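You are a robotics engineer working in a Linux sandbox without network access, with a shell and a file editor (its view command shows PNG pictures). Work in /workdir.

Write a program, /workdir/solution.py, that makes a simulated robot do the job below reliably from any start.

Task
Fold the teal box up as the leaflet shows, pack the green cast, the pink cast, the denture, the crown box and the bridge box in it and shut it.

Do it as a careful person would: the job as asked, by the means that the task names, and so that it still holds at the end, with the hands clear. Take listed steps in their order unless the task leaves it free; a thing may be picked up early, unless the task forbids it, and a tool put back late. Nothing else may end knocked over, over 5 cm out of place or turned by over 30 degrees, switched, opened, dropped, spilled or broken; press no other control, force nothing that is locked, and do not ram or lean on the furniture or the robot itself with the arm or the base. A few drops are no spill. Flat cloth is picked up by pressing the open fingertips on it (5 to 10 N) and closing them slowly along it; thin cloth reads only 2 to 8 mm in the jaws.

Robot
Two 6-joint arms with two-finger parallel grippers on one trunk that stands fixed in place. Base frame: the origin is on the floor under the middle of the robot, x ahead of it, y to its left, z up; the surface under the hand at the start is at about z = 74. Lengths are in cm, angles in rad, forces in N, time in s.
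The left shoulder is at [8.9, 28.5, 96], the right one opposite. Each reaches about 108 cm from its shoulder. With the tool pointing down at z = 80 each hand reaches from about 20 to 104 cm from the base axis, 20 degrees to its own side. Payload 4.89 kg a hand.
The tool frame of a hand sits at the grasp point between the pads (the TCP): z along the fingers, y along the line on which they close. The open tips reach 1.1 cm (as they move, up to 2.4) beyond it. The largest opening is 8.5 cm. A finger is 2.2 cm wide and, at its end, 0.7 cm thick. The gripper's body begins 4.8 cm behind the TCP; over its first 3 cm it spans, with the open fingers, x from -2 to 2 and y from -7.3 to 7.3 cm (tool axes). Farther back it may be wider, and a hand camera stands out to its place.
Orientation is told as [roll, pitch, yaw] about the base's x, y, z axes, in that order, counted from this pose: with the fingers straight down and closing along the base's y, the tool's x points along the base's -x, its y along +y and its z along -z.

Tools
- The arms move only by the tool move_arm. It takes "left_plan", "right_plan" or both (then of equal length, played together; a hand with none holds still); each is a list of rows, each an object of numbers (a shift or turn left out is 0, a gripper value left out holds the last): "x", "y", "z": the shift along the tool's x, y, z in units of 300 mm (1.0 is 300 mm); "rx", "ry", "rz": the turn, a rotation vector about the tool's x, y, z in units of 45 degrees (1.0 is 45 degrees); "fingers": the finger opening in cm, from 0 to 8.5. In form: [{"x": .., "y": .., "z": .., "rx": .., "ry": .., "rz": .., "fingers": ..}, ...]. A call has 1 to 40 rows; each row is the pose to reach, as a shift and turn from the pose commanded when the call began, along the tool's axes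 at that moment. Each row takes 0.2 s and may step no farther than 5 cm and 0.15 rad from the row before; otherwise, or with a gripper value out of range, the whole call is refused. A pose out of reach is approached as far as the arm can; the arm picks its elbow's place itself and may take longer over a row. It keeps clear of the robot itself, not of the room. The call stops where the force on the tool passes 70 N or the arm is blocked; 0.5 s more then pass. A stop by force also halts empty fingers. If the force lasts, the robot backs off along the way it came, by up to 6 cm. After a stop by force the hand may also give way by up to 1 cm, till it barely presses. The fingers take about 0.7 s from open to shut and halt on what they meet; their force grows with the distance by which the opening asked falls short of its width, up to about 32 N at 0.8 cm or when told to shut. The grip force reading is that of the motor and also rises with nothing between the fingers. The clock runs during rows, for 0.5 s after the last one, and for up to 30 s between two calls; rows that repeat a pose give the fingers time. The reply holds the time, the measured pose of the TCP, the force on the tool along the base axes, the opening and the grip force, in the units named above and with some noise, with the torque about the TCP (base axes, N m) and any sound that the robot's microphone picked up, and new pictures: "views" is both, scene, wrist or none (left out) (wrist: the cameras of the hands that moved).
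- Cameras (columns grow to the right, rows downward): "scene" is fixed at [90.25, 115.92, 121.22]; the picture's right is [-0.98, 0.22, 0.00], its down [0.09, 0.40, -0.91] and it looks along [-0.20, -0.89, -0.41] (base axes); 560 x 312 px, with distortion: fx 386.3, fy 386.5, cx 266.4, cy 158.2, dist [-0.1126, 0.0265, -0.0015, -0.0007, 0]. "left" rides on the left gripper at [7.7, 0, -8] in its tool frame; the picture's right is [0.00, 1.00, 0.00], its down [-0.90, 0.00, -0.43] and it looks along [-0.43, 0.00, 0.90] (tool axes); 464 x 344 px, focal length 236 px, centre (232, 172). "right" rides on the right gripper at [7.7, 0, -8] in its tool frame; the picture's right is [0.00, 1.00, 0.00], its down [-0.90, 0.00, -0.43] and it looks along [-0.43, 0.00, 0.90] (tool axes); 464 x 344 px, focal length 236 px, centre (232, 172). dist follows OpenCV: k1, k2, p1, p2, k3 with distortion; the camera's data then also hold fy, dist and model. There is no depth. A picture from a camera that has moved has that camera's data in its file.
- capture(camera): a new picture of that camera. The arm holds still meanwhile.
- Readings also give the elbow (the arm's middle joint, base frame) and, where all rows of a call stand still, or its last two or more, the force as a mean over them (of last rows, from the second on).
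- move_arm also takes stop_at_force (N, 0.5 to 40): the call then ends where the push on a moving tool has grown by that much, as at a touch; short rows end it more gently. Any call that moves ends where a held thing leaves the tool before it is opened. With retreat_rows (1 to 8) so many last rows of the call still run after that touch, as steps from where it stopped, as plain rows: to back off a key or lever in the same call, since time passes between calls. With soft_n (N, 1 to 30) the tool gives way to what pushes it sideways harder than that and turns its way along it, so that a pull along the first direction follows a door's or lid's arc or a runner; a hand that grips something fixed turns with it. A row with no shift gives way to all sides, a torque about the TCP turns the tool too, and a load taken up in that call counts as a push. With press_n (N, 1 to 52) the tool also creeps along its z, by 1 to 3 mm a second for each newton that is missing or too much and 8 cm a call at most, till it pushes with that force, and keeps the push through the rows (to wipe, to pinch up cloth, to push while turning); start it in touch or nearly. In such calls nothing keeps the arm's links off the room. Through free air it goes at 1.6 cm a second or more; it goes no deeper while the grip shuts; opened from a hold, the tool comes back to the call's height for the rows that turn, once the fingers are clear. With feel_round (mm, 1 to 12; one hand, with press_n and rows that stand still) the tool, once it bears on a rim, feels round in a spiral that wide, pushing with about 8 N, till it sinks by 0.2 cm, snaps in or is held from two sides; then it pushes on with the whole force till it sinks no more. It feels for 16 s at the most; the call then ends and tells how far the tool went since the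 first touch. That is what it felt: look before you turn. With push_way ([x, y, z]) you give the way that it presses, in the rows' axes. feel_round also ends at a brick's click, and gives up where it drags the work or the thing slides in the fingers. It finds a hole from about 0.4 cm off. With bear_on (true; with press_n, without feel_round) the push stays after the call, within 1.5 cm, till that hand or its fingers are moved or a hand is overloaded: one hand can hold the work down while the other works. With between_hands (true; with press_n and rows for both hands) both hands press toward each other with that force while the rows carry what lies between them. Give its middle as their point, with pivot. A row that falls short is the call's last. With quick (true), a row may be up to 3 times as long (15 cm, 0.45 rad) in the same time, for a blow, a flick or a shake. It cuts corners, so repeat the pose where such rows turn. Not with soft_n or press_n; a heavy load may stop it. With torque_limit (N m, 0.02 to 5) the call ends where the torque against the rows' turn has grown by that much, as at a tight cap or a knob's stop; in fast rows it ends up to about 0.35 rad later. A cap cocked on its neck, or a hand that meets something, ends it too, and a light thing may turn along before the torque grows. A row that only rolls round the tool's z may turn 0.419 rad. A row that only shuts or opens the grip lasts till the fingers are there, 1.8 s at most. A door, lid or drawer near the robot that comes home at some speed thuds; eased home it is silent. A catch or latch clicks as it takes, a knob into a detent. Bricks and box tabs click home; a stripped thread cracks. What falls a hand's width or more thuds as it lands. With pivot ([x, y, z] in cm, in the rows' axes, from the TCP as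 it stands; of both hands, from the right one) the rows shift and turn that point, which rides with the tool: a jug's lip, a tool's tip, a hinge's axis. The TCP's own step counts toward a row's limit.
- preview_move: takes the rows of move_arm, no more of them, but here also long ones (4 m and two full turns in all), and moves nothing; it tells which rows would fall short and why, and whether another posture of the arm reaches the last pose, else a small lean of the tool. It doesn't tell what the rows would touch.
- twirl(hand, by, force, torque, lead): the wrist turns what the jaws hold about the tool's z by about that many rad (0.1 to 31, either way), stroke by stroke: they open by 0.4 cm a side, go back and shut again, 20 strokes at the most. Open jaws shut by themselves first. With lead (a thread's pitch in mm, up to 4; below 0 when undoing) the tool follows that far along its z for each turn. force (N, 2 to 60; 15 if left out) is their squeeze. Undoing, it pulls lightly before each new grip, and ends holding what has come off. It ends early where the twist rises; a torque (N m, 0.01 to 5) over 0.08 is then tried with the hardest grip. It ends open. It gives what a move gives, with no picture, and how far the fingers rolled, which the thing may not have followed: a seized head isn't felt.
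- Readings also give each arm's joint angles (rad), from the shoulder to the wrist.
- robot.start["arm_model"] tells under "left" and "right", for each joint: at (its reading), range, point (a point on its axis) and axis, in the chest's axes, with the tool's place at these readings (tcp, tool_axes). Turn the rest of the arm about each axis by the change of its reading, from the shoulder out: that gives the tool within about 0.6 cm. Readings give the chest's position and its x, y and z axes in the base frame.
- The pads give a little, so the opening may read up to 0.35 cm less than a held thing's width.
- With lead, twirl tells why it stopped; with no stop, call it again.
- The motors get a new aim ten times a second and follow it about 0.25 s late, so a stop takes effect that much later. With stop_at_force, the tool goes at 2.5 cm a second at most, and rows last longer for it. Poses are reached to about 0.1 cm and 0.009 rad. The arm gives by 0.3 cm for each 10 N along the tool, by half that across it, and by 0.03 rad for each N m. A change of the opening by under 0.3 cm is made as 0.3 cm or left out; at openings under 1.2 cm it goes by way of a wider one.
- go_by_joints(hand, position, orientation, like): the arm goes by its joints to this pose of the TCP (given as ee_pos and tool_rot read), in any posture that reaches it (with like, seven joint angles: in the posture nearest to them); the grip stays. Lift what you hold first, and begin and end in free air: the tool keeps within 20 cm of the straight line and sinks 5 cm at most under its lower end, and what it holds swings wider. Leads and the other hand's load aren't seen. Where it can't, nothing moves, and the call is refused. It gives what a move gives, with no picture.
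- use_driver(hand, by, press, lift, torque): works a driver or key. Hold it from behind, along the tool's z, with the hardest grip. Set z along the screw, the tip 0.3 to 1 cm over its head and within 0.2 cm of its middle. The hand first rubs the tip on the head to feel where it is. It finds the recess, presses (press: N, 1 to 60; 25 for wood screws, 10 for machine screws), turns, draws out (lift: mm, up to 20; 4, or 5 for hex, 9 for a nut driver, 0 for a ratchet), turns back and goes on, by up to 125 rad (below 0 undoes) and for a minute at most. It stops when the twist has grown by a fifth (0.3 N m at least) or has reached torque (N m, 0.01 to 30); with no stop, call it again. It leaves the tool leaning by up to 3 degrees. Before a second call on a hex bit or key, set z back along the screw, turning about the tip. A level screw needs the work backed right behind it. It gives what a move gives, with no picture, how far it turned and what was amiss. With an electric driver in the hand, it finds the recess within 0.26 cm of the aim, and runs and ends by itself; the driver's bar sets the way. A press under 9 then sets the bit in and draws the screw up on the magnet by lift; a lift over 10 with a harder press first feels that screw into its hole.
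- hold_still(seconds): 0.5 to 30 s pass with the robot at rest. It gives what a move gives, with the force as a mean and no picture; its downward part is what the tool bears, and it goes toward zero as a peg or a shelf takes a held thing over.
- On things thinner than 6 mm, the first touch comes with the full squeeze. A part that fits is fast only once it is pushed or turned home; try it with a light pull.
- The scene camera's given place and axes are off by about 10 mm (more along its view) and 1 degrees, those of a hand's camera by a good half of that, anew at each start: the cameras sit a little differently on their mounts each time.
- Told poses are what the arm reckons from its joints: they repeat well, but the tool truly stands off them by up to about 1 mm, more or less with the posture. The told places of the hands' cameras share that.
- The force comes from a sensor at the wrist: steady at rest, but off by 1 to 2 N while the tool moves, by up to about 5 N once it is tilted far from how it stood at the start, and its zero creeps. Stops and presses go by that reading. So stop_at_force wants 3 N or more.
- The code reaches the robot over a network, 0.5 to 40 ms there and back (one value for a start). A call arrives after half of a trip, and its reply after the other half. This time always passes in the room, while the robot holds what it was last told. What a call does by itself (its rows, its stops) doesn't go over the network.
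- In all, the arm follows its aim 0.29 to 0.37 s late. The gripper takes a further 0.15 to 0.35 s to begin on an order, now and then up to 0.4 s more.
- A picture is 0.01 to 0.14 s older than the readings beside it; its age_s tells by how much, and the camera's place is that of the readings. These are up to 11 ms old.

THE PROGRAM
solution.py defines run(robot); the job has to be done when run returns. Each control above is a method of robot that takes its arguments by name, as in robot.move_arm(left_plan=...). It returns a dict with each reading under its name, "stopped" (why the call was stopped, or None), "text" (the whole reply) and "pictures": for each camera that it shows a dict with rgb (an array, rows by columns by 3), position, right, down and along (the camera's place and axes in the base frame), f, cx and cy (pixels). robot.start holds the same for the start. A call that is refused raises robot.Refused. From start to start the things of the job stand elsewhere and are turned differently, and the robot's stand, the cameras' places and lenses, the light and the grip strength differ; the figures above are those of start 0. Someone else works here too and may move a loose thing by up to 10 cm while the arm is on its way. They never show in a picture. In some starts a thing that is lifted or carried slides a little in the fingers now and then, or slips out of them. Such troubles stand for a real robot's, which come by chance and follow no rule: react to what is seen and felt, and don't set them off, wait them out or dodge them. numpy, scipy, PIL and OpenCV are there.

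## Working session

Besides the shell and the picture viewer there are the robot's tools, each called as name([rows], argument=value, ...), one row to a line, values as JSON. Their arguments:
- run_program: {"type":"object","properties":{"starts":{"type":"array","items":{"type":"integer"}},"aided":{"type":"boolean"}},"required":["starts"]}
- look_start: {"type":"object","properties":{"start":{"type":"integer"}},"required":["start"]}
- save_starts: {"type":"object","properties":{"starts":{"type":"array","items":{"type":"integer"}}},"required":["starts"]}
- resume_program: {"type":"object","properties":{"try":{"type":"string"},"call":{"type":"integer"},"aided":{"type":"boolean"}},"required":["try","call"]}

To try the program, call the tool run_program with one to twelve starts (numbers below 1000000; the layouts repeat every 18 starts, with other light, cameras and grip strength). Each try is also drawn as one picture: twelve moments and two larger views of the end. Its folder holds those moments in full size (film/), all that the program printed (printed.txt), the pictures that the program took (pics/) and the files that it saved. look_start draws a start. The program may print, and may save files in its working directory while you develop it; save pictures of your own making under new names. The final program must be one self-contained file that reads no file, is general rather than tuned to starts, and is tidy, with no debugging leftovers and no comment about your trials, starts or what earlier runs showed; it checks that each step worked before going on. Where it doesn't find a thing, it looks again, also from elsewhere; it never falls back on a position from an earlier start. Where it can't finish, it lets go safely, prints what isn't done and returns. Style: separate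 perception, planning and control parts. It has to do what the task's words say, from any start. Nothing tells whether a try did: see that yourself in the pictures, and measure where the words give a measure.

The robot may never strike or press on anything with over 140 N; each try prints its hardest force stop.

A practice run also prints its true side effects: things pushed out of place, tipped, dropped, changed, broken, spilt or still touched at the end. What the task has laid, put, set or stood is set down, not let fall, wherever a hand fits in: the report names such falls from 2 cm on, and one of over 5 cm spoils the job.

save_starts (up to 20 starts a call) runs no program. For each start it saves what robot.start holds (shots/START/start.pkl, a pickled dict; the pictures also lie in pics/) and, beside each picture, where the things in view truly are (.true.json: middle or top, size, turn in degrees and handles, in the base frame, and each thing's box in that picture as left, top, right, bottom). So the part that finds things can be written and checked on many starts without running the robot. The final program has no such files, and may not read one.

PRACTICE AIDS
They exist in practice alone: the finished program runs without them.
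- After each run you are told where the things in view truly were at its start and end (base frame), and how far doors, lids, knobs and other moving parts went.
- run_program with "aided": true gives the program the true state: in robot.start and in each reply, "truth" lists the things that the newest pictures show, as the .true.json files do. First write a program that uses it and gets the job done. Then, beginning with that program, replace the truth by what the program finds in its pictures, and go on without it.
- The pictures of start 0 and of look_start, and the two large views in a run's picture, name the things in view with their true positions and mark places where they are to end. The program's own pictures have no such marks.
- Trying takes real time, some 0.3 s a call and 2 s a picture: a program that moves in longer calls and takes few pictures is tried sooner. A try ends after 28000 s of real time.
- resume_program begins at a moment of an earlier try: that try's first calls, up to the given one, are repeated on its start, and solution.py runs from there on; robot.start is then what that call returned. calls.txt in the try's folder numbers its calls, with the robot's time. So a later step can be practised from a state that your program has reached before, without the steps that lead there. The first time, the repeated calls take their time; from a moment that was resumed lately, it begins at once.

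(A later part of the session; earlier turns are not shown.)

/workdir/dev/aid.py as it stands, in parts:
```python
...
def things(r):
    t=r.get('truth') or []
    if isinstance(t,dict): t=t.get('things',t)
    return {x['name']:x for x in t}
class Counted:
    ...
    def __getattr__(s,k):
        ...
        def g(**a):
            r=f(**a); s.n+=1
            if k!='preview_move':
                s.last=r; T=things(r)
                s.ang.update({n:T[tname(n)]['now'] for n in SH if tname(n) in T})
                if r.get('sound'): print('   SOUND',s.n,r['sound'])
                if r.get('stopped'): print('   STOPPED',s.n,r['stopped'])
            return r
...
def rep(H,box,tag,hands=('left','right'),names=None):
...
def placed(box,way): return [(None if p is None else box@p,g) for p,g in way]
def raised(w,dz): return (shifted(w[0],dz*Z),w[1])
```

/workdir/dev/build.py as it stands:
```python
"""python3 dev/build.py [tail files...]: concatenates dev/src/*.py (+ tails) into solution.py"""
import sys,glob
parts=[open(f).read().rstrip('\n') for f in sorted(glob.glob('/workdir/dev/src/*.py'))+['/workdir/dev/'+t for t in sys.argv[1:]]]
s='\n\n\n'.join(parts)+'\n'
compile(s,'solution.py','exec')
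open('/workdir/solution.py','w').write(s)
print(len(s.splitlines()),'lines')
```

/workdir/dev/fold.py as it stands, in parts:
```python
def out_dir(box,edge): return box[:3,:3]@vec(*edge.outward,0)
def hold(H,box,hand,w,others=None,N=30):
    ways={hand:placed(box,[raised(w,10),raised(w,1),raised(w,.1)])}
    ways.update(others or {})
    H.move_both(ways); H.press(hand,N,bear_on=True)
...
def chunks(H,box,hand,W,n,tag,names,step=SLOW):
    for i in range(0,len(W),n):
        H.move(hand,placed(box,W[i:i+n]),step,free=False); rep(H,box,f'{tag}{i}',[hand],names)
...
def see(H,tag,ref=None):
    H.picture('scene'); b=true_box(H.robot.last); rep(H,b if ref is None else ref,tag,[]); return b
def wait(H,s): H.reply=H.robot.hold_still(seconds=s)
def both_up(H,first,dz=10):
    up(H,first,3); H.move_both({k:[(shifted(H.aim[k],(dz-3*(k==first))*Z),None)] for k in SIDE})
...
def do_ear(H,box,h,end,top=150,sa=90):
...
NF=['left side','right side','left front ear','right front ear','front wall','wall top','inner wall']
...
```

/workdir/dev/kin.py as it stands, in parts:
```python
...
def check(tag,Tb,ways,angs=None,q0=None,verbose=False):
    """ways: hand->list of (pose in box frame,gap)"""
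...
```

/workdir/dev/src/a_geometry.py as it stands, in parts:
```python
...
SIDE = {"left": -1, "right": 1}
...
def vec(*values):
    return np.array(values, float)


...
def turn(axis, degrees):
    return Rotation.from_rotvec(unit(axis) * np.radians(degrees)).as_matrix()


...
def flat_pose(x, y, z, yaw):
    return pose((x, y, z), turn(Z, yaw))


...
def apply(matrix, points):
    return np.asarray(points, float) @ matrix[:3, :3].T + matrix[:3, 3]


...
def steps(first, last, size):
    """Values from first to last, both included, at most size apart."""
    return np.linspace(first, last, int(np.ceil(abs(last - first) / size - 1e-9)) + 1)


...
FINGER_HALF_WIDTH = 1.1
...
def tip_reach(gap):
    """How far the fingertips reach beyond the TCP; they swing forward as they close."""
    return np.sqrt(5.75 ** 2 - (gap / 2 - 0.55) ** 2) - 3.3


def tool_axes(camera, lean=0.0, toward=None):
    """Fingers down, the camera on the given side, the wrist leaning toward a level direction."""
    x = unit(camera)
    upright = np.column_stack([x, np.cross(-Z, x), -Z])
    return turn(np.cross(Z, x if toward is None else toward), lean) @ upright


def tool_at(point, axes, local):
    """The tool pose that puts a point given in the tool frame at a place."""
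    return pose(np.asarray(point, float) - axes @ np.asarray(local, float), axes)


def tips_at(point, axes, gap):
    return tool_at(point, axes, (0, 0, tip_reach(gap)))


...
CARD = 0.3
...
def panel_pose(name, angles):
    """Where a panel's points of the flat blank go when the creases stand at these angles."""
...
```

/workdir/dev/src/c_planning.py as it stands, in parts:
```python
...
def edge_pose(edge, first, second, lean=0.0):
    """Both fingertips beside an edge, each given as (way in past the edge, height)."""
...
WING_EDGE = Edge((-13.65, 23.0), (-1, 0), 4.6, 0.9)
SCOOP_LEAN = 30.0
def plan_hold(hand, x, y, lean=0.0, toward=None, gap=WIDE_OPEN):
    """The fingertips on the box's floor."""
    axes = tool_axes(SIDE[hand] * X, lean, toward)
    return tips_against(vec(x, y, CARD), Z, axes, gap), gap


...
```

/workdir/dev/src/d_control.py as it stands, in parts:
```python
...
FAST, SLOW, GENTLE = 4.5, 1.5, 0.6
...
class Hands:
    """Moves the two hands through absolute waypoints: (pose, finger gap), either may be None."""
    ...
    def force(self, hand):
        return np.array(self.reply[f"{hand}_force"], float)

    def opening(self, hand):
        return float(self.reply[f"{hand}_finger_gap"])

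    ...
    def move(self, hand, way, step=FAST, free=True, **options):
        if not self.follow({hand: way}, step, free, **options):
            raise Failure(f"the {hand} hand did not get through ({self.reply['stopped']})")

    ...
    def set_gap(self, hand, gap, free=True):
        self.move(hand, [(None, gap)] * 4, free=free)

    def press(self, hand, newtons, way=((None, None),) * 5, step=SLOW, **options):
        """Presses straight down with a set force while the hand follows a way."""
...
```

resume_program(try="runs/024_start0", call=116, aided=true)

```text
start 0: the program ran to its end; ended at 248 s after 14 calls; force stops 0; side effects: none; picture: runs/025_start0/film.png
truly, at the start (base frame, cm): teal box middle [70.1, 18.4, 74.1], turned -26.0 degrees; green cast middle [87.8, 61.0, 75.3], turned 139.0 degrees; teal box inside top [70.2, 18.5, 74.3], turned -26.0 degrees; pink cast middle [102.7, 57.6, 75.3], turned 34.0 degrees; denture middle [52.0, -7.0, 75.0], turned -132.0 degrees; crown box middle [71.9, -9.0, 75.1], turned -21.0 degrees; bridge box middle [44.0, 12.1, 75.1], turned -93.0 degrees; teal box left back ear middle [63.7, 33.5, 74.1], turned to 0.0 degrees (shut 90.0, open 0.0); teal box left side middle [59.0, 23.9, 74.1], turned to 0.0 degrees (shut 90.0, open 0.0); teal box inner wall middle [62.5, 3.1, 74.1], turned to -0.0 degrees (shut 90.0, open 0.0); teal box left lid wing middle [69.5, 42.8, 74.1], turned to 0.0 degrees (shut 90.0, open 0.0); teal box wall top middle [63.9, 5.8, 74.1], turned to -0.0 degrees (shut 90.0, open 0.0); teal box front wall middle [65.2, 8.6, 74.1], turned to -0.0 degrees (shut 90.0, open 0.0); teal box left front ear middle [54.2, 14.2, 74.1], turned to -0.0 degrees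 (shut 90.0, open 0.0); teal box back wall middle [74.9, 28.2, 74.1], turned to -0.0 degrees (shut 90.0, open 0.0); teal box right front ear middle [76.4, 3.2, 74.1], turned to -0.0 degrees (shut 90.0, open 0.0)
truly, at the end (base frame, cm): teal box middle [55.2, 6.0, 74.2], turned -66.0 degrees; green cast middle [87.8, 61.0, 75.3], turned 139.0 degrees; teal box inside top [55.4, 6.0, 74.3], turned -66.0 degrees; pink cast middle [102.7, 57.6, 75.3], turned 34.0 degrees; denture middle [56.0, -31.1, 75.0], turned -132.0 degrees; crown box middle [66.0, -36.0, 75.1], turned -21.0 degrees; bridge box middle [47.0, -22.0, 75.1], turned -93.0 degrees; teal box wall top middle [48.1, 2.8, 79.7], turned to 77.6 degrees (shut 90.0, open 0.0); teal box inner wall middle [48.4, 3.0, 77.1], turned to 101.5 degrees (shut 90.0, open 0.0); teal box front wall middle [47.8, 2.7, 76.9], turned to 89.6 degrees (shut 90.0, open 0.0); teal box right front ear middle [50.8, -3.3, 76.9], turned to 89.6 degrees (shut 90.0, open 0.0); teal box left side middle [51.4, 14.8, 76.9], turned to 90.2 degrees (shut 90.0, open 0.0); teal box left back ear middle [60.0, 20.5, 76.9], turned to -36.0 degrees (shut 90.0, open 0.0); teal box left front ear middle [45.4, 8.9, 76.9], turned to 89.6 degrees (shut 90.0, open 0.0); teal box back wall middle [65.2, 10.4, 74.1], turned to -0.0 degrees (shut 90.0, open 0.0); teal box right side middle [59.1, -2.8, 76.9], turned to 90.2 degrees (shut 90.0, open 0.0)
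truly, parts that move: teal box left back ear turns from 90 (shut) to 0 (open) degrees: 0 at the start, -36.1 to 0 on the way, -36 at the end; teal box left side turns from 90 (shut) to 0 (open) degrees: 0 at the start, 0 to 90.2 on the way, 90.2 at the end; teal box inner wall turns from 90 (shut) to 0 (open) degrees: -0 at the start, -0 to 108.1 on the way, 101.5 at the end; teal box left lid wing turns from 90 (shut) to 0 (open) degrees: 0 at the start, 0 to 0 on the way, 0 at the end; teal box wall top turns from 90 (shut) to 0 (open) degrees: -0 at the start, -0 to 98.5 on the way, 77.6 at the end; teal box front wall turns from 90 (shut) to 0 (open) degrees: -0 at the start, -0 to 90.8 on the way, 89.6 at the end; teal box left front ear turns from 90 (shut) to 0 (open) degrees: -0 at the start, -0 to 95.9 on the way, 89.6 at the end; teal box back wall turns from 90 (shut) to 0 (open) degrees: -0 at the start, -0 to -0 on the way, -0 at the end
9 9.4 t=229 box 0.00,-0.01,-0.1 z74.1 tl0 |r [-0.01 -7.22  0.67] F[-0.7  7.5  4.2] g2.21 | LS=90 RS=90 LFE=90 RFE=90 FW=89 WT=84 IW=82
[121] pinch 1.4 9.5 t=231 box 0.02,-0.03,-0.1 z74.1 tl0 |r [ 0.01 -7.49  0.7 ] F[-1.   8.1  4.2] g1.72 | LS=90 RS=90 LFE=90 RFE=90 FW=89 WT=75 IW=96
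[122] pinch 0 14.5 t=233 box 0.02,-0.05,-0.2 z74.1 tl0 |r [-0.02 -7.89  0.67] F[0.7 4.3 5.2] g0.91 | LS=90 RS=90 LFE=90 RFE=90 FW=90 WT=72 IW=108
[123] pinched 14.9 t=236 box 0.02,-0.05,-0.2 z74.1 tl0 |r [-0.02 -7.9   0.66] F[0.4 4.3 5.1] g0.91 | LS=90 RS=90 LFE=90 RFE=90 FW=90 WT=73 IW=107
[124] pinched 14.4 t=238 box 0.01,-0.06,-0.2 z74.1 tl0 |r [-0.03 -7.89  0.66] F[0.4 4.3 5.1] g0.91 | LS=90 RS=90 LFE=90 RFE=90 FW=90 WT=73 IW=107
[125] pinched 14.9 t=241 box 0.01,-0.07,-0.3 z74.1 tl0 |r [-0.03 -7.9   0.65] F[0.3 4.  5. ] g0.91 | LS=90 RS=90 LFE=90 RFE=90 FW=90 WT=73 IW=107
[126] pinched 14.6 t=243 box 0.01,-0.07,-0.3 z74.1 tl0 |r [-0.03 -7.9   0.65] F[0.2 4.2 5.1] g0.91 | LS=90 RS=90 LFE=90 RFE=90 FW=90 WT=73 IW=107
time_s: 243.1
left_ee_pos: [59.31, 12.23, 76.77]
left_tool_rot: [-0.321, -0.311, -1.101]
left_force: [-3.1, -0.6, 29.3]
left_mean force: [-3.12, -0.53, 29.25]
left_still pressing with: 30
left_moment: [-0.06, 0.16, 0.0]
left_finger_gap: 0.0
left_grasp_force: 21.7
left_joint angles: [0.115, 0.621, 0.0, 1.854, 2.36, 1.141, -1.063]
left_elbow: [30.49, 38.5, 130.59]
right_ee_pos: [48.13, 2.77, 77.1]
right_tool_rot: [0.002, 0.007, 1.988]
right_force: [3.9, 1.5, 5.1]
right_mean force: [3.85, 1.51, 5.14]
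right_moment: [0.04, 0.0, -0.05]
right_finger_gap: 0.91
right_grasp_force: 14.6
right_joint angles: [0.597, 0.611, 0.0, 1.813, 2.421, 1.576, -1.389]
right_elbow: [25.71, -27.7, 130.79]
chest position: [-0.04, -0.01, 95.99]
chest axes: [[1.0, 0.0, 0.0006], [0.0, 1.0, 0.0001], [-0.0006, -0.0001, 1.0]]
dict_keys(['stopped', 'text', 'time_s', 'left_ee_pos', 'left_tool_rot', 'left_force', 'left_mean force', 'left_still pressing with', 'left_moment', 'left_finger_gap', 'left_grasp_force', 'left_joint angles', 'left_elbow', 'right_ee_pos', 'right_tool_rot', 'right_force', 'right_mean force', 'right_moment', 'right_finger_gap', 'right_grasp_force', 'right_joint angles', 'right_elbow', 'chest position', 'chest axes', 'truth', 'pictures'])
[127] open t=246 box 0.01,-0.06,-0.3 z74.1 tl0 |r [-0.03 -7.94  0.74] F[ 0.1 -0.   0.3] g3.04 | LS=90 RS=90 LFE=90 RFE=90 FW=90 WT=77 IW=102
[130] end t=248 box -0.09,-0.09,-0.1 z74.2 tl0 | LS=90 RS=90 LFE=90 RFE=90 LBE=-36 FW=90 WT=78 IW=102
```

```bash
cd /workdir && head -12 runs/025_start0/printed.txt; cat runs/025_start0/calls.txt | tail -16 | cut -c1-200; grep -il click runs/*/printed.txt runs/*/calls.txt
```

```text
[117] start t=224 box 0.00,0.00,0.0 z74.1 tl0 | LS=90 RS=90 LFE=90 RFE=90 LBE=-36 FW=90 WT=98 IW=58
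[118] low t=226 box -0.00,0.00,0.0 z74.1 tl0 |r [ 0.01 -6.94  0.68] F[-0.9  2.8  3.5] g2.99 | LS=90 RS=90 LFE=90 RFE=90 FW=90 WT=98 IW=60
[119] pinch 2.4 6.5 t=227 box -0.01,0.00,-0.0 z74.1 tl0 |r [ 0.01 -6.99  0.66] F[0.6 7.5 3.1] g2.65 | LS=90 RS=90 LFE=90 RFE=90 FW=89 WT=96 IW=64
[120] pinch 1.9 9.4 t=229 box 0.00,-0.01,-0.1 z74.1 tl0 |r [-0.01 -7.22  0.67] F[-0.7  7.5  4.2] g2.21 | LS=90 RS=90 LFE=90 RFE=90 FW=89 WT=84 IW=82
[121] pinch 1.4 9.5 t=231 box 0.02,-0.03,-0.1 z74.1 tl0 |r [ 0.01 -7.49  0.7 ] F[-1.   8.1  4.2] g1.72 | LS=90 RS=90 LFE=90 RFE=90 FW=89 WT=75 IW=96
[122] pinch 0 14.5 t=233 box 0.02,-0.05,-0.2 z74.1 tl0 |r [-0.02 -7.89  0.67] F[0.7 4.3 5.2] g0.91 | LS=90 RS=90 LFE=90 RFE=90 FW=90 WT=72 IW=108
[123] pinched 14.9 t=236 box 0.02,-0.05,-0.2 z74.1 tl0 |r [-0.02 -7.9   0.66] F[0.4 4.3 5.1] g0.91 | LS=90 RS=90 LFE=90 RFE=90 FW=90 WT=73 IW=107
[124] pinched 14.4 t=238 box 0.01,-0.06,-0.2 z74.1 tl0 |r [-0.03 -7.89  0.66] F[0.4 4.3 5.1] g0.91 | LS=90 RS=90 LFE=90 RFE=90 FW=90 WT=73 IW=107
[125] pinched 14.9 t=241 box 0.01,-0.07,-0.3 z74.1 tl0 |r [-0.03 -7.9   0.65] F[0.3 4.  5. ] g0.91 | LS=90 RS=90 LFE=90 RFE=90 FW=90 WT=73 IW=107
[126] pinched 14.6 t=243 box 0.01,-0.07,-0.3 z74.1 tl0 |r [-0.03 -7.9   0.65] F[0.2 4.2 5.1] g0.91 | LS=90 RS=90 LFE=90 RFE=90 FW=90 WT=73 IW=107
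time_s: 243.1
left_ee_pos: [59.31, 12.23, 76.77]
115 222.7 s move_arm
116 224.4 s move_arm
117 224.4 s capture
118 225.7 s move_arm
119 227.0 s move_arm
120 229.0 s move_arm
121 231.0 s move_arm
122 232.9 s move_arm
123 235.5 s hold_still
124 238.0 s hold_still
125 240.6 s hold_still
126 243.1 s hold_still
127 245.8 s move_arm
128 246.7 s move_arm
129 248.0 s move_arm
130 248.0 s capture
```

View /workdir/runs/025_start0/film.png

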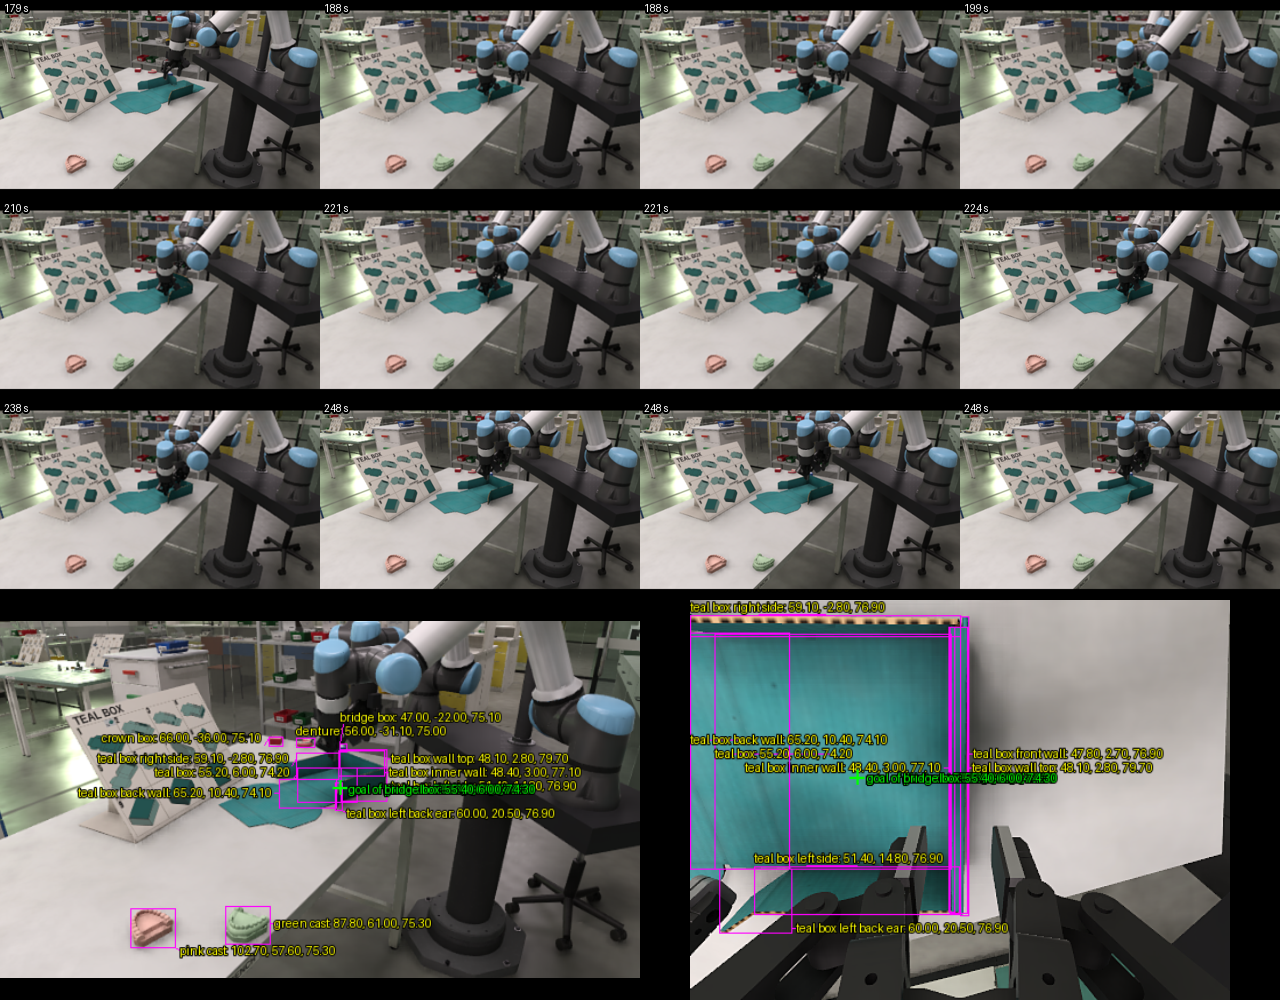

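```bash
cd /workdir && python3 - <<'EOF'
import re
s=open('dev/aid.py').read()
s=s.replace("if r.get('sound'): print('   SOUND',s.n,r['sound'])","""ex={k:v for k,v in r.items() if not re.match('left_|right_|chest|truth|pictures|text|time_s|stopped',k)}
                if ex: print('   EXTRA',s.n,ex)
                if re.search('click|thud|sound|crack',r.get('text','')): print('   TEXT',s.n,[l for l in r['text'].splitlines() if re.search('click|thud|sound|crack',l)])""")
open('dev/aid.py','w').write(s)
EOF
cat > dev/t7.py <<'EOF'
def run(robot):
    robot=Counted(robot,116); H=Hands(robot); h='right'; N=NF[-3:]
    box=see(H,'start')
    H.gap[h]=2.6
    def P(g,y,z,x=0): return (tips_at(vec(x,y,z),tool_axes(X),max(g,1)),g)
    H.move(h,placed(box,[P(3.0,-6.85,1.7),P(3.0,-6.85,.65),P(3.0,-6.85,.65)]),free=False); rep(H,box,'low',[h],N)
    for g in(1.9,0):
        H.move(h,placed(box,[P(g,-8.35+max(g,.95)/2,.6)]*3),free=False); rep(H,box,f'pinch {g} {H.reply["right_grasp_force"]}',[h],N)
    wait(H,1); rep(H,box,f'pinched {H.reply["right_grasp_force"]}',[h],N)
    H.set_gap(h,3,False); rep(H,box,'open',[h],N)
    H.move(h,placed(box,[P(3,-7.85,7.5),P(0,-7.7,7.5),P(0,-7.7,7.5),P(0,-7.7,7.5),P(0,-7.7,6.2)])); rep(H,box,'above',[h],N)
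    for f in(8,15,25,35):
        H.press(h,f); rep(H,box,f'press {f}',[h],N)
    wait(H,4); rep(H,box,f'wait',[h],N)
    both_up(H,'right'); see(H,'end',box); wait(H,10);see(H,'end',box); print(things(robot.last)['teal box inner wall'],things(robot.last)['teal box'])
EOF
python3 dev/build.py aid.py fold.py t7.py
```

```text
620 lines
```

resume_program(try="runs/024_start0", call=116, aided=true)

```text
start 0: the program ran to its end; ended at 259 s after 17 calls; force stops 0; side effects: none; picture: runs/026_start0/film.png
truly, at the start (base frame, cm): teal box middle [70.1, 18.4, 74.1], turned -26.0 degrees; green cast middle [87.8, 61.0, 75.3], turned 139.0 degrees; teal box inside top [70.2, 18.5, 74.3], turned -26.0 degrees; pink cast middle [102.7, 57.6, 75.3], turned 34.0 degrees; denture middle [52.0, -7.0, 75.0], turned -132.0 degrees; crown box middle [71.9, -9.0, 75.1], turned -21.0 degrees; bridge box middle [44.0, 12.1, 75.1], turned -93.0 degrees; teal box left back ear middle [63.7, 33.5, 74.1], turned to 0.0 degrees (shut 90.0, open 0.0); teal box left side middle [59.0, 23.9, 74.1], turned to 0.0 degrees (shut 90.0, open 0.0); teal box inner wall middle [62.5, 3.1, 74.1], turned to -0.0 degrees (shut 90.0, open 0.0); teal box left lid wing middle [69.5, 42.8, 74.1], turned to 0.0 degrees (shut 90.0, open 0.0); teal box wall top middle [63.9, 5.8, 74.1], turned to -0.0 degrees (shut 90.0, open 0.0); teal box front wall middle [65.2, 8.6, 74.1], turned to -0.0 degrees (shut 90.0, open 0.0); teal box left front ear middle [54.2, 14.2, 74.1], turned to -0.0 degrees (shut 90.0, open 0.0); teal box back wall middle [74.9, 28.2, 74.1], turned to -0.0 degrees (shut 90.0, open 0.0); teal box right front ear middle [76.4, 3.2, 74.1], turned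 to -0.0 degrees (shut 90.0, open 0.0)
truly, at the end (base frame, cm): teal box middle [55.2, 6.0, 74.2], turned -66.0 degrees; green cast middle [87.8, 61.0, 75.3], turned 139.0 degrees; teal box inside top [55.4, 6.0, 74.3], turned -66.0 degrees; pink cast middle [102.7, 57.6, 75.3], turned 34.0 degrees; denture middle [56.0, -31.1, 75.0], turned -132.0 degrees; crown box middle [66.0, -36.0, 75.1], turned -21.0 degrees; bridge box middle [47.0, -22.0, 75.1], turned -93.0 degrees; teal box wall top middle [48.0, 2.8, 79.6], turned to 94.0 degrees (shut 90.0, open 0.0); teal box left side middle [51.3, 14.8, 76.9], turned to 90.2 degrees (shut 90.0, open 0.0); teal box left back ear middle [60.0, 20.5, 76.9], turned to -36.0 degrees (shut 90.0, open 0.0); teal box back wall middle [65.2, 10.4, 74.2], turned to 0.0 degrees (shut 90.0, open 0.0); teal box front wall middle [47.7, 2.7, 76.9], turned to 89.5 degrees (shut 90.0, open 0.0); teal box inner wall middle [48.4, 3.0, 76.9], turned to 85.3 degrees (shut 90.0, open 0.0); teal box right side middle [59.1, -2.9, 76.9], turned to 90.2 degrees (shut 90.0, open 0.0); teal box right back ear middle [69.1, -0.2, 76.9], turned to -33.1 degrees (shut 90.0, open 0.0); teal box lid middle [74.7, 14.6, 74.1], turned to -0.0 degrees (shut 90.0, open 0.0)
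truly, parts that move: teal box left back ear turns from 90 (shut) to 0 (open) degrees: 0 at the start, -36 to 0 on the way, -36 at the end; teal box left side turns from 90 (shut) to 0 (open) degrees: 0 at the start, 0 to 90.2 on the way, 90.2 at the end; teal box inner wall turns from 90 (shut) to 0 (open) degrees: -0 at the start, -0 to 109 on the way, 85.3 at the end; teal box left lid wing turns from 90 (shut) to 0 (open) degrees: 0 at the start, 0 to 0 on the way, 0 at the end; teal box wall top turns from 90 (shut) to 0 (open) degrees: -0 at the start, -0 to 98 on the way, 94 at the end; teal box front wall turns from 90 (shut) to 0 (open) degrees: -0 at the start, -0 to 90.5 on the way, 89.5 at the end; teal box left front ear turns from 90 (shut) to 0 (open) degrees: -0 at the start, -0 to -0 on the way, -0 at the end; teal box back wall turns from 90 (shut) to 0 (open) degrees: -0 at the start, -0 to -0 on the way, 0 at the end
0 {"right joints allow a turn about the tool's z of": [4.363, -1.571]}
[120] pinch 0 24.2 t=229 box -0.01,-0.10,-0.3 z74.1 tl0 |r [-0.03 -7.93  0.65] F[0.1 2.8 4.7] g0.91 | FW=90 WT=71 IW=109
[121] pinched 24.2 t=230 box -0.01,-0.10,-0.3 z74.1 tl0 |r [-0.02 -7.93  0.65] F[-0.1  3.4  4.9] g0.91 | FW=90 WT=71 IW=109
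   EXTRA 122 {"right joints allow a turn about the tool's z of": [4.363, -1.571]}
[122] open t=233 box -0.01,-0.09,-0.3 z74.1 tl0 |r [-0.04 -7.97  0.76] F[-0.1  0.1  0.1] g3.04 | FW=90 WT=78 IW=101
   EXTRA 123 {"right joints allow a turn about the tool's z of": [4.363, -1.571]}
[123] above t=235 box -0.01,-0.09,-0.3 z74.1 tl0 |r [-0.03 -7.87  6.1 ] F[ 0.1 -0.2  0.4] g0.00 | FW=90 WT=79 IW=100
   EXTRA 124 {"right joints allow a turn about the tool's z of": [4.363, -1.571], 'heard': 'click, click'}
   TEXT 124 ['heard: click, click']
[124] press 8 t=237 box -0.01,-0.08,-0.2 z74.1 tl0 |r [ 0.01 -7.79  5.83] F[ 0.8 -0.9  8.2] g0.00 | FW=90 WT=81 IW=98
   EXTRA 125 {"right joints allow a turn about the tool's z of": [4.363, -1.571]}
[125] press 15 t=239 box -0.00,-0.09,-0.2 z74.1 tl0 |r [ 0.01 -7.73  5.79] F[ 1.4 -2.2 15.1] g0.00 | FW=90 WT=84 IW=96
   EXTRA 126 {"right joints allow a turn about the tool's z of": [4.363, -1.571]}
[126] press 25 t=240 box -0.00,-0.09,-0.2 z74.1 tl0 |r [ 0.02 -7.71  5.71] F[ 1.6 -2.6 24.5] g0.00 | FW=90 WT=90 IW=90
   EXTRA 127 {"right joints allow a turn about the tool's z of": [4.363, -1.571]}
[127] press 35 t=242 box -0.00,-0.09,-0.2 z74.1 tl0 |r [ 0.02 -7.7   5.67] F[ 2.3 -5.2 34.4] g0.00 | FW=90 WT=94 IW=85
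[128] wait t=247 box 0.00,-0.08,-0.3 z74.1 tl0 |r [ 0.01 -7.68  5.67] F[ 2.2 -4.9 34.3] g0.00 | FW=90 WT=94 IW=85
   EXTRA 129 {"right joints allow a turn about the tool's z of": [4.363, -1.571]}
   EXTRA 130 {"left joints allow a turn about the tool's z of": [1.92, -4.014], "right joints allow a turn about the tool's z of": [4.363, -1.571]}
   EXTRA 131 {'taken': ''}
[131] end t=249 box -0.10,-0.12,-0.3 z74.2 tl0 | LS=90 RS=90 LBE=-36 RBE=-33 FW=90 WT=94 IW=85
   EXTRA 133 {'taken': ''}
[133] end t=259 box -0.10,-0.12,-0.3 z74.2 tl0 | LS=90 RS=90 LBE=-36 RBE=-33 FW=90 WT=94 IW=85
{'name': 'teal box inner wall', 'centre': [48.4, 3.0, 76.9], 'handles': [[48.4, 3.0, 75.0]], 'moves': 'turns', 'axis': [-0.4, 0.92, 0.0], 'pivot': [48.3, 2.9, 79.6], 'now': 85.3, 'shut_open': [90.0, 0.0]} {'name': 'teal box', 'centre': [55.2, 6.0, 74.2], 'size': [19.3, 16.3, 0.3], 'yaw': -66.0, 'tilt': 0, 'foot_top_z': [74.0, 74.3]}
```

```bash
cd /workdir
python3 - <<'EOF'
s=open('dev/aid.py').read()
a=s.index("ex={k:v"); b=s.index("                if r.get('stopped')")
s=s[:a]+"if r.get('heard'): print('   HEARD',s.n,r['heard'])\n"+s[b:]
s=s.replace("""F{np.round(box[:3,:3].T@H.force(h),1)} g{H.opening(h):.2f}\"""","""F{np.round(box[:3,:3].T@H.force(h),1)} M{np.round(box[:3,:3].T@np.array(H.reply[h+'_moment'])*100)} g{H.opening(h):.2f}\"""")
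open('dev/aid.py','w').write(s)
EOF
cat dev/kin.py dev/chk1.py; ls v | head -50
```

```text
"""offline kinematics + collision check"""
import pickle,numpy as np,cv2
exec(open('/workdir/dev/src/a_geometry.py').read())
AM=pickle.load(open('/workdir/shots/0/start.pkl','rb'))['arm_model']
IDX=[0,1,3,4,5,6]
def fk(h,q):
    m=AM[h]; T=pose((0,0,96)); Ts=[];ax=[];pt=[]
    for i in range(7):
        if i!=2:
            ax.append(T[:3,:3]@unit(m['axis'][i])); pt.append(apply(T,m['point'][i]))
            T=T@turn_about(np.array(m['point'][i]),m['axis'][i],np.degrees(q[i]-m['at'][i]))
    U,_,Vt=np.linalg.svd(np.array(m['tool_axes']).T)
    return T@pose(m['tcp'],U@Vt),np.array(ax),np.array(pt)
def ik(h,T,q):
    q=np.array(q,float)
    for it in range(60):
        F,ax,pt=fk(h,q); e=np.r_[(T-F)[:3,3],turn_between(F,T)*20]
        if np.linalg.norm(e)<1e-2: break
        J=np.vstack([np.cross(ax,F[:3,3]-pt).T,ax.T*20])
        dq=J.T@np.linalg.solve(J@J.T+0.5*np.eye(6),e); dq*=min(1,.3/np.abs(dq).max())
        q[IDX]+=dq; r=np.array(AM[h]['range']); q=np.clip(q,r[:,0],r[:,1])
    return q,np.linalg.norm(e)
def seg(a,b,r):
    n=int(np.linalg.norm(np.subtract(b,a))/(r*.5))+2
    return np.c_[np.linspace(a,b,n),np.full(n,r)]
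def gripper_spheres(g):
    t=tip_reach(g); S=[]
    for s in(-1,1):
        for x in(-.6,.6):
            S.append(seg((x,s*(g/2+.4),t-.4),(x,s*(g/2+.4),t-3.6),.45))
            S.append(seg((x,s*(g/2+.8),t-1.1),(x,s*(g/2+.8),t-3.6),.45))
        k=6.0+ .3*g/8.5
        for x in(-.7,.7): S.append(seg((x,s*(g/2+2.35),t-4.6),(x,s*(5.4+.11*g),-6.9-.1*g),.7))
        for x in(-1.35,1.35): S.append(seg((x,s*(g/2+.7),t-4.4),(x,s*1.3,-8.5),.6))
        S.append(seg((0,s*2,-7.5),(0,s*5.3,-7.5),1.3))
    S.append(seg((0,0,-11),(0,0,-16),3.9)); S.append(seg((0,-1.5,-7),(0,1.5,-7),2.1))
    S.append(seg((8,-.5,-8.4),(8,.5,-8.4),1.7)); S.append(seg((3.5,0,-10.3),(7,0,-8.8),.8))
    for y in(-1,1): S.append(seg((-4.3,y,-7.6),(-4.3,y,-9.4),1.1))
    return np.vstack(S)
def spheres(h,q,g):
    F,ax,pt=fk(h,q); G=gripper_spheres(g); G=np.c_[apply(F,G[:,:3]),G[:,3]]
    w3=F[:3,3]-F[:3,2]*24.2; n=unit(pt[4]-pt[3]); off=(pt[1]-pt[2])@n
    A=[seg(F[:3,3]-F[:3,2]*16,F[:3,3]-F[:3,2]*26,4),seg(w3,pt[4]-unit(w3-pt[4])*1.5,4),seg(pt[4],pt[3]-n*1.5,4),seg(pt[3],pt[2],4),seg(pt[2]+n*off,pt[1],5),seg(pt[2],pt[2]+n*off,6)]
    return G,np.vstack(A)
def dist(A,B): return (np.linalg.norm(A[:,None,:3]-B[None,:,:3],axis=2)-A[:,None,3]-B[None,:,3]).min()
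def panel_dist(S,Tb,ang,name):
    P=apply(inverse(Tb@panel_pose(name,ang)),S[:,:3]); o=np.array(PANELS[name].outline,np.float32)
    d=np.array([max(0,-cv2.pointPolygonTest(o,(float(p[0]),float(p[1])),True)) for p in P])
    return (np.hypot(d,np.maximum(0,abs(P[:,2]-.15)-.15))-S[:,3]).min()
def check(tag,Tb,ways,angs=None,q0=None,verbose=False):
    """ways: hand->list of (pose in box frame,gap)"""
    q={h:np.array(AM[h]['at']) for h in ways}; n=max(len(w) for w in ways.values())
    for h in ways:
        F=fk(h,q[h])[0]; T=Tb@ways[h][0][0]
        if q0 and h in q0: q[h]=q0[h]; F=fk(h,q[h])[0]
        for s in np.linspace(0,1,12): q[h],e=ik(h,blend(F,T,s),q[h])
    out=dict(arm=99,table=99,err=0); Q={h:[] for h in ways}; hits={}
    for i in range(n):
        S={}
        for h,w in ways.items():
            T,g=w[min(i,len(w)-1)]; q[h],e=ik(h,Tb@T,q[h]); Q[h].append(q[h]); out['err']=max(out['err'],e)
            G,A=spheres(h,q[h],g); S[h]=np.vstack([G,A])
            body=S[h][S[h][:,3]>.5]; out['table']=min(out['table'],(body[:,2]-body[:,3]).min()-74)
            if angs is not None:
                a=angs[min(i,len(angs)-1)] if isinstance(angs,list) else angs
                for nm in PANELS:
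                    for part,SS in(('body',body[body[:,2]<110]),('finger',G[G[:,3]<.5])):
                        d=panel_dist(SS,Tb,a,nm)
                        if d<(.6 if part=='body' else .2) and d<hits.get((h,part,nm),(9,))[0]: hits[h,part,nm]=(round(d,2),i)
        if len(S)==2: out['arm']=min(out['arm'],dist(S['left'],S['right']))
    np.set_printoptions(precision=2,suppress=True,linewidth=200)
    print(tag,{k:round(float(v),2) for k,v in out.items()},*[f"| {h[0]} elbow>{np.min(Q[h],0)[3]:.2f} j5 {np.min(Q[h],0)[5]:.2f}..{np.max(Q[h],0)[5]:.2f} j6 {np.min(Q[h],0)[6]:.2f}..{np.max(Q[h],0)[6]:.2f}" for h in Q])
    if hits: print('    ',{' '.join(k):(float(v[0]),v[1]) for k,v in hits.items()})
    return q
from kin import *
exec(open('src/c_planning.py').read())
Tb=flat_pose(55,6,74,-68)
A={'left side':88,'right side':88,'left front ear':90,'right front ear':90}
check('roll',Tb,{'right':plan_front(16,270),'left':[plan_pinch_side('left',4,25,.3)]},[{**A,**front_angles(a)} for a in steps(16,270,6)])
for t,(T,g) in zip(steps(16,270,6),plan_front(16,270)): print(round(t),np.round(apply(T,(0,0,tip_reach(g)))[1:],2),end='; ')
a.png
b.png
m0.png
m1.png
s0.png
```

```bash
cd /workdir && cat > dev/p2.py <<'EOF'
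def plan_wing_scoop(bite):
    """As plan_scoop, but the front finger stays clear: it is to end up over the wing."""
    edge, clear = WING_EDGE, bite - 0.5
    lifted, under = (bite + 0.05, edge.lift), (bite + 0.05, 0.0)
    return [edge_pose(edge, (clear, 0.0), (bite + 0.02, edge.lift / 2)),
            edge_pose(edge, (clear, 0.0), lifted), edge_pose(edge, (clear, 0.0), lifted),
            edge_pose(edge, under, lifted), edge_pose(edge, under, lifted),
            edge_pose(edge, under, (clear, edge.lift)),
            edge_pose(edge, (bite + 0.15, 0.6), (clear - 0.2, 1.0), SCOOP_LEAN / 2),
            edge_pose(edge, (bite + 0.35, 1.15), (clear - 0.4, 1.3), SCOOP_LEAN)]


def plan_raise_lid(first, last):
    way, gap = [], WING_EDGE.gap
    for angle in steps(first, last, 6):
        edge = apply(panel_pose("left wing", {"back wall": angle}), vec(-13.65, 25.0, 0))
        axes = turn(Z, np.interp(angle, (25, 50), (-14, 0))) @ tool_axes(-X, SCOOP_LEAN)
        overlap = np.interp(angle, (6, 25, 60), (0.9, 1.8, 2.8))
        way.append((tool_at(edge, axes, (-FINGER_HALF_WIDTH, gap / 2, tip_reach(gap) - overlap)), gap))
    return way


def pinch_panel(name, angles, tip, slant, camera, gap):
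    """The fingers astride a panel, from the flap's end, their tips at a point of the flat blank."""
    z = -turn(Z, -slant) @ Y
    x = camera * np.cross(-z, Z)
    return panel_pose(name, angles) @ tips_at(vec(*tip, CARD / 2), np.column_stack([x, np.cross(z, x), z]), CARD), gap


UPRIGHT = {"back wall": 86, "lid": 4}


def pinch_wing(hand, angle, gap=0.0, lid=UPRIGHT):
    s = SIDE[hand]
    return pinch_panel(f"{hand} wing", {**lid, f"{hand} wing": angle}, (s * 11.6, 23.3), s * 25, s, gap)


def pinch_flap(angles, gap=0.0):
    return pinch_panel("flap", angles, (3.0, 29.7), 10, 1, gap)


def plan_flap(first, last):
    return [pinch_flap({"flap": a, "back wall": np.interp(a, (0, 40), (86, 58)), "lid": np.interp(a, (0, 40), (4, 10))})
            for a in steps(first, last, 8)]
EOF
cat > dev/chk2.py <<'EOF'
from kin import *
exec(open('src/c_planning.py').read());exec(open('p2.py').read())
Tb=flat_pose(55,6,74,-66)
A={'left side':90,'right side':90,'left front ear':90,'right front ear':90,'front wall':90,'wall top':90,'inner wall':90,'left back ear':84,'right back ear':84}
hr=plan_hold('right',4,-2,20); hl=plan_hold('left',-4,-2,25)
check('scoop',Tb,{'left':plan_wing_scoop(.2),'right':[hr]},A)
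check('raise',Tb,{'left':plan_raise_lid(8,92),'right':[hr]},[{**A,'back wall':a} for a in steps(8,92,6)])
S=steps(0,120,10)
check('ltwist',Tb,{'left':[pinch_wing('left',a) for a in S],'right':[hr]},[{**A,**UPRIGHT,'left wing':a} for a in S])
for lw in(60,40):
  check('rtwist',Tb,{'right':[pinch_wing('right',a) for a in S],'left':[pinch_wing('left',lw)]},[{**A,**UPRIGHT,'left wing':lw,'right wing':a} for a in S])
  check('flap',Tb,{'right':[pinch_flap(UPRIGHT,4)],'left':[pinch_wing('left',lw)]},{**A,**UPRIGHT,'left wing':lw,'right wing':55})
check('flap',Tb,{'right':plan_flap(0,115),'left':[hl]},[{**A,'left wing':55,'right wing':55,"flap": a, "back wall": np.interp(a, (0, 40), (86, 58)), "lid": np.interp(a, (0, 40), (4, 10))} for a in steps(0,115,8)])
print(plan_raise_lid(90,90)[0][0].round(2),pinch_wing('left',0)[0].round(2))
for w in (plan_wing_scoop(.2)[-1],plan_raise_lid(8,8)[0]): print(w[0].round(2))
EOF
cd dev && python3 chk2.py
```

```text
scoop {'arm': 21.8, 'table': 3.17, 'err': 0.01} | l elbow>1.55 j5 1.06..1.53 j6 -1.60..-1.08 | r elbow>1.77 j5 1.22..1.22 j6 -1.61..-1.61
     {'left finger left wing': (-0.19, 5), 'right finger floor': (0.1, 7), 'right body front wall': (-0.46, 7), 'right body wall top': (-0.31, 7), 'right body inner wall': (-0.2, 7), 'right finger inner wall': (-0.15, 7), 'right body right front ear': (-0.14, 0), 'right finger right front ear': (0.2, 7)}
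raise {'arm': 15.27, 'table': 3.47, 'err': 0.0} | l elbow>1.82 j5 1.05..1.08 j6 -1.62..-1.19 | r elbow>1.77 j5 1.22..1.22 j6 -1.61..-1.61
     {'left finger left wing': (-0.13, 14), 'right finger floor': (0.1, 14), 'right body front wall': (-0.46, 14), 'right body wall top': (-0.31, 14), 'right body inner wall': (-0.2, 14), 'right finger inner wall': (-0.15, 14), 'right body right front ear': (-0.14, 0), 'right finger right front ear': (0.2, 14), 'left body left wing': (0.01, 9)}
ltwist {'arm': 6.93, 'table': 3.75, 'err': 0.0} | l elbow>1.87 j5 1.17..2.00 j6 -1.15..1.35 | r elbow>1.77 j5 1.22..1.22 j6 -1.61..-1.61
     {'left body left wing': (0.34, 12), 'left finger left wing': (-0.2, 12), 'right finger floor': (0.1, 12), 'right body front wall': (-0.46, 12), 'right body wall top': (-0.31, 12), 'right body inner wall': (-0.2, 12), 'right finger inner wall': (-0.15, 12), 'right body right front ear': (-0.14, 0), 'right finger right front ear': (0.2, 12)}
rtwist {'arm': 7.57, 'table': 17.0, 'err': 0.0} | r elbow>1.33 j5 1.13..1.83 j6 -1.76..0.61 | l elbow>2.21 j5 1.62..1.62 j6 0.11..0.11
     {'right body right wing': (0.34, 12), 'right finger right wing': (-0.2, 12), 'left body left wing': (0.34, 12), 'left finger left wing': (-0.2, 12)}
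flap {'arm': 9.58, 'table': 17.0, 'err': 0.0} | r elbow>1.16 j5 1.40..1.40 j6 -1.53..-1.53 | l elbow>2.21 j5 1.62..1.62 j6 0.11..0.11
     {'left body left wing': (0.34, 0), 'left finger left wing': (-0.2, 0)}
rtwist {'arm': 9.73, 'table': 17.0, 'err': 0.0} | r elbow>1.33 j5 1.13..1.83 j6 -1.76..0.61 | l elbow>2.23 j5 1.43..1.43 j6 -0.31..-0.31
     {'right body right wing': (0.34, 12), 'right finger right wing': (-0.2, 12), 'left body left wing': (0.34, 12), 'left finger left wing': (-0.2, 12)}
flap {'arm': 10.54, 'table': 17.0, 'err': 0.0} | r elbow>1.16 j5 1.40..1.40 j6 -1.53..-1.53 | l elbow>2.23 j5 1.43..1.43 j6 -0.31..-0.31
     {'left body left wing': (0.34, 0), 'left finger left wing': (-0.2, 0)}
flap {'arm': 6.51, 'table': 2.0, 'err': 0.0} | r elbow>1.16 j5 1.40..1.45 j6 -1.57..-1.53 | l elbow>2.24 j5 1.23..1.23 j6 -0.87..-0.87
     {'right body flap': (0.08, 7), 'right finger flap': (-0.2, 15), 'left finger floor': (0.12, 0), 'left body front wall': (-0.46, 15), 'left body wall top': (-0.33, 15), 'left body inner wall': (-0.2, 15), 'left finger inner wall': (-0.15, 15), 'left body left front ear': (-0.14, 15), 'left finger left front ear': (0.2, 15), 'right body front wall': (-2.56, 15), 'right body wall top': (-2.44, 15), 'right body inner wall': (-1.92, 15), 'right body right side': (-1.42, 15), 'right body right front ear': (-2.17, 15)}
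[[ -0.87   0.     0.5  -14.29]
 [  0.     1.     0.     6.  ]
 [ -0.5    0.    -0.87  15.91]
 [  0.     0.     0.     1.  ]] [[ -0.91   0.     0.42 -12.63]
 [ -0.     1.    -0.     8.53]
 [ -0.42  -0.    -0.91  17.49]
 [  0.     0.     0.     1.  ]]
[[ -0.85   0.23   0.47 -15.69]
 [  0.19   0.97  -0.14  23.5 ]
 [ -0.49  -0.03  -0.87   2.58]
 [  0.     0.     0.     1.  ]]
[[ -0.84   0.24   0.49 -15.7 ]
 [  0.21   0.97  -0.12  23.  ]
 [ -0.5    0.    -0.87   2.82]
 [  0.     0.     0.     1.  ]]
```

```bash
cd /workdir && python3 - <<'EOF'
s=open('dev/p2.py').read()
s=s[:s.index('def plan_flap')]+'''def flap_angles(a):
    return {"flap": a, "back wall": np.interp(a, (0, 45), (86, 42)), "lid": np.interp(a, (0, 45), (4, 8))}


def plan_flap(first, last):
    return [pinch_flap(flap_angles(a)) for a in steps(first, last, 8)]
'''
open('dev/p2.py','w').write(s)
s=open('dev/chk2.py').read()
s=s.replace("hr=plan_hold('right',4,-2,20); hl=plan_hold('left',-4,-2,25)","hr=plan_hold('right',3.5,-.5,18,gap=6); hl=plan_hold('left',-3.5,-.5,25,gap=6)")
s=s.replace('''"flap": a, "back wall": np.interp(a, (0, 40), (86, 58)), "lid": np.interp(a, (0, 40), (4, 10))''','**flap_angles(a)')
s=s[:s.index('print(plan_raise')]
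open('dev/chk2.py','w').write(s)
EOF
cd dev && python3 chk2.py; cd ..; cat > dev/t8.py <<'EOF'
NL=['back wall','lid','left wing','right wing','flap','left back ear']
def do_lid(H,box):
    h='left'; e=WING_EDGE; N=NL
    w=edge_pose(e,(-1.1,0),(-.6,0))
    H.move(h,placed(box,[raised(w,14)]))
    hold(H,box,'right',plan_hold('right',3.5,-.5,18,gap=6),{h:placed(box,[raised(w,14),raised(w,1)])})
    H.move(h,placed(box,[edge_pose(e,(-1.,0),(-.5,0))]*3),free=False); rest=H.force(h); bite=.2
    for k in range(5):
        H.move(h,placed(box,[edge_pose(e,(bite-.5,0),(bite,0))]*3),free=False)
        push=(H.force(h)-rest)@out_dir(box,e); rep(H,box,f'bite {bite:.2f} push {push:.1f}',[h],N)
        if push>1.5: bite+=(6-push)/20; break
        bite+=.25
    W=plan_wing_scoop(bite)
    chunks(H,box,h,W,3,'scoop',N)
    chunks(H,box,h,plan_raise_lid(8,92),3,'raise',N)
    H.move(h,placed(box,[pinch_wing(h,0,4.6),pinch_wing(h,0,4.6)]+[pinch_wing(h,0,0)]*4),SLOW,free=False); rep(H,box,'pinch',[h],N)
def do_twist(H,box,h,top=120):
    chunks(H,box,h,[pinch_wing(h,a) for a in steps(10,top,10)],2,'twist',NL)
    H.move(h,placed(box,[pinch_wing(h,a) for a in steps(top,50,10)]),free=False); rep(H,box,'back',[h],NL)
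def run(robot):
    robot=Counted(robot,130); H=Hands(robot)
    box=see(H,'start')
    for h in('right','left'): do_ear(H,box,h,'back'); box=see(H,'after',box)
    do_lid(H,box); do_twist(H,box,'left'); see(H,'end',box)
EOF
python3 dev/build.py aid.py fold.py p2.py t8.py
```

```text
scoop {'arm': 21.13, 'table': 3.17, 'err': 0.01} | l elbow>1.55 j5 1.06..1.53 j6 -1.60..-1.08 | r elbow>1.71 j5 1.26..1.26 j6 -1.59..-1.59
     {'left finger left wing': (-0.19, 5), 'right finger floor': (0.09, 7)}
raise {'arm': 14.27, 'table': 3.47, 'err': 0.0} | l elbow>1.82 j5 1.05..1.08 j6 -1.62..-1.19 | r elbow>1.71 j5 1.26..1.26 j6 -1.59..-1.59
     {'left finger left wing': (-0.13, 14), 'right finger floor': (0.09, 14), 'left body left wing': (0.01, 9)}
ltwist {'arm': 6.13, 'table': 3.81, 'err': 0.0} | l elbow>1.87 j5 1.17..2.00 j6 -1.15..1.35 | r elbow>1.71 j5 1.26..1.26 j6 -1.59..-1.59
     {'left body left wing': (0.34, 12), 'left finger left wing': (-0.2, 12), 'right finger floor': (0.09, 12)}
rtwist {'arm': 7.57, 'table': 17.0, 'err': 0.0} | r elbow>1.33 j5 1.13..1.83 j6 -1.76..0.61 | l elbow>2.21 j5 1.62..1.62 j6 0.11..0.11
     {'right body right wing': (0.34, 12), 'right finger right wing': (-0.2, 12), 'left body left wing': (0.34, 12), 'left finger left wing': (-0.2, 12)}
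flap {'arm': 9.58, 'table': 17.0, 'err': 0.0} | r elbow>1.16 j5 1.40..1.40 j6 -1.53..-1.53 | l elbow>2.21 j5 1.62..1.62 j6 0.11..0.11
     {'left body left wing': (0.34, 0), 'left finger left wing': (-0.2, 0)}
rtwist {'arm': 9.73, 'table': 17.0, 'err': 0.0} | r elbow>1.33 j5 1.13..1.83 j6 -1.76..0.61 | l elbow>2.23 j5 1.43..1.43 j6 -0.31..-0.31
     {'right body right wing': (0.34, 12), 'right finger right wing': (-0.2, 12), 'left body left wing': (0.34, 12), 'left finger left wing': (-0.2, 12)}
flap {'arm': 10.54, 'table': 17.0, 'err': 0.0} | r elbow>1.16 j5 1.40..1.40 j6 -1.53..-1.53 | l elbow>2.23 j5 1.43..1.43 j6 -0.31..-0.31
     {'left body left wing': (0.34, 0), 'left finger left wing': (-0.2, 0)}
flap {'arm': 7.51, 'table': 3.58, 'err': 0.0} | r elbow>0.72 j5 1.40..1.44 j6 -1.56..-1.53 | l elbow>2.21 j5 1.22..1.22 j6 -0.89..-0.89
     {'right body flap': (0.08, 8), 'right finger flap': (-0.2, 15), 'left finger floor': (0.12, 0)}
676 lines
```

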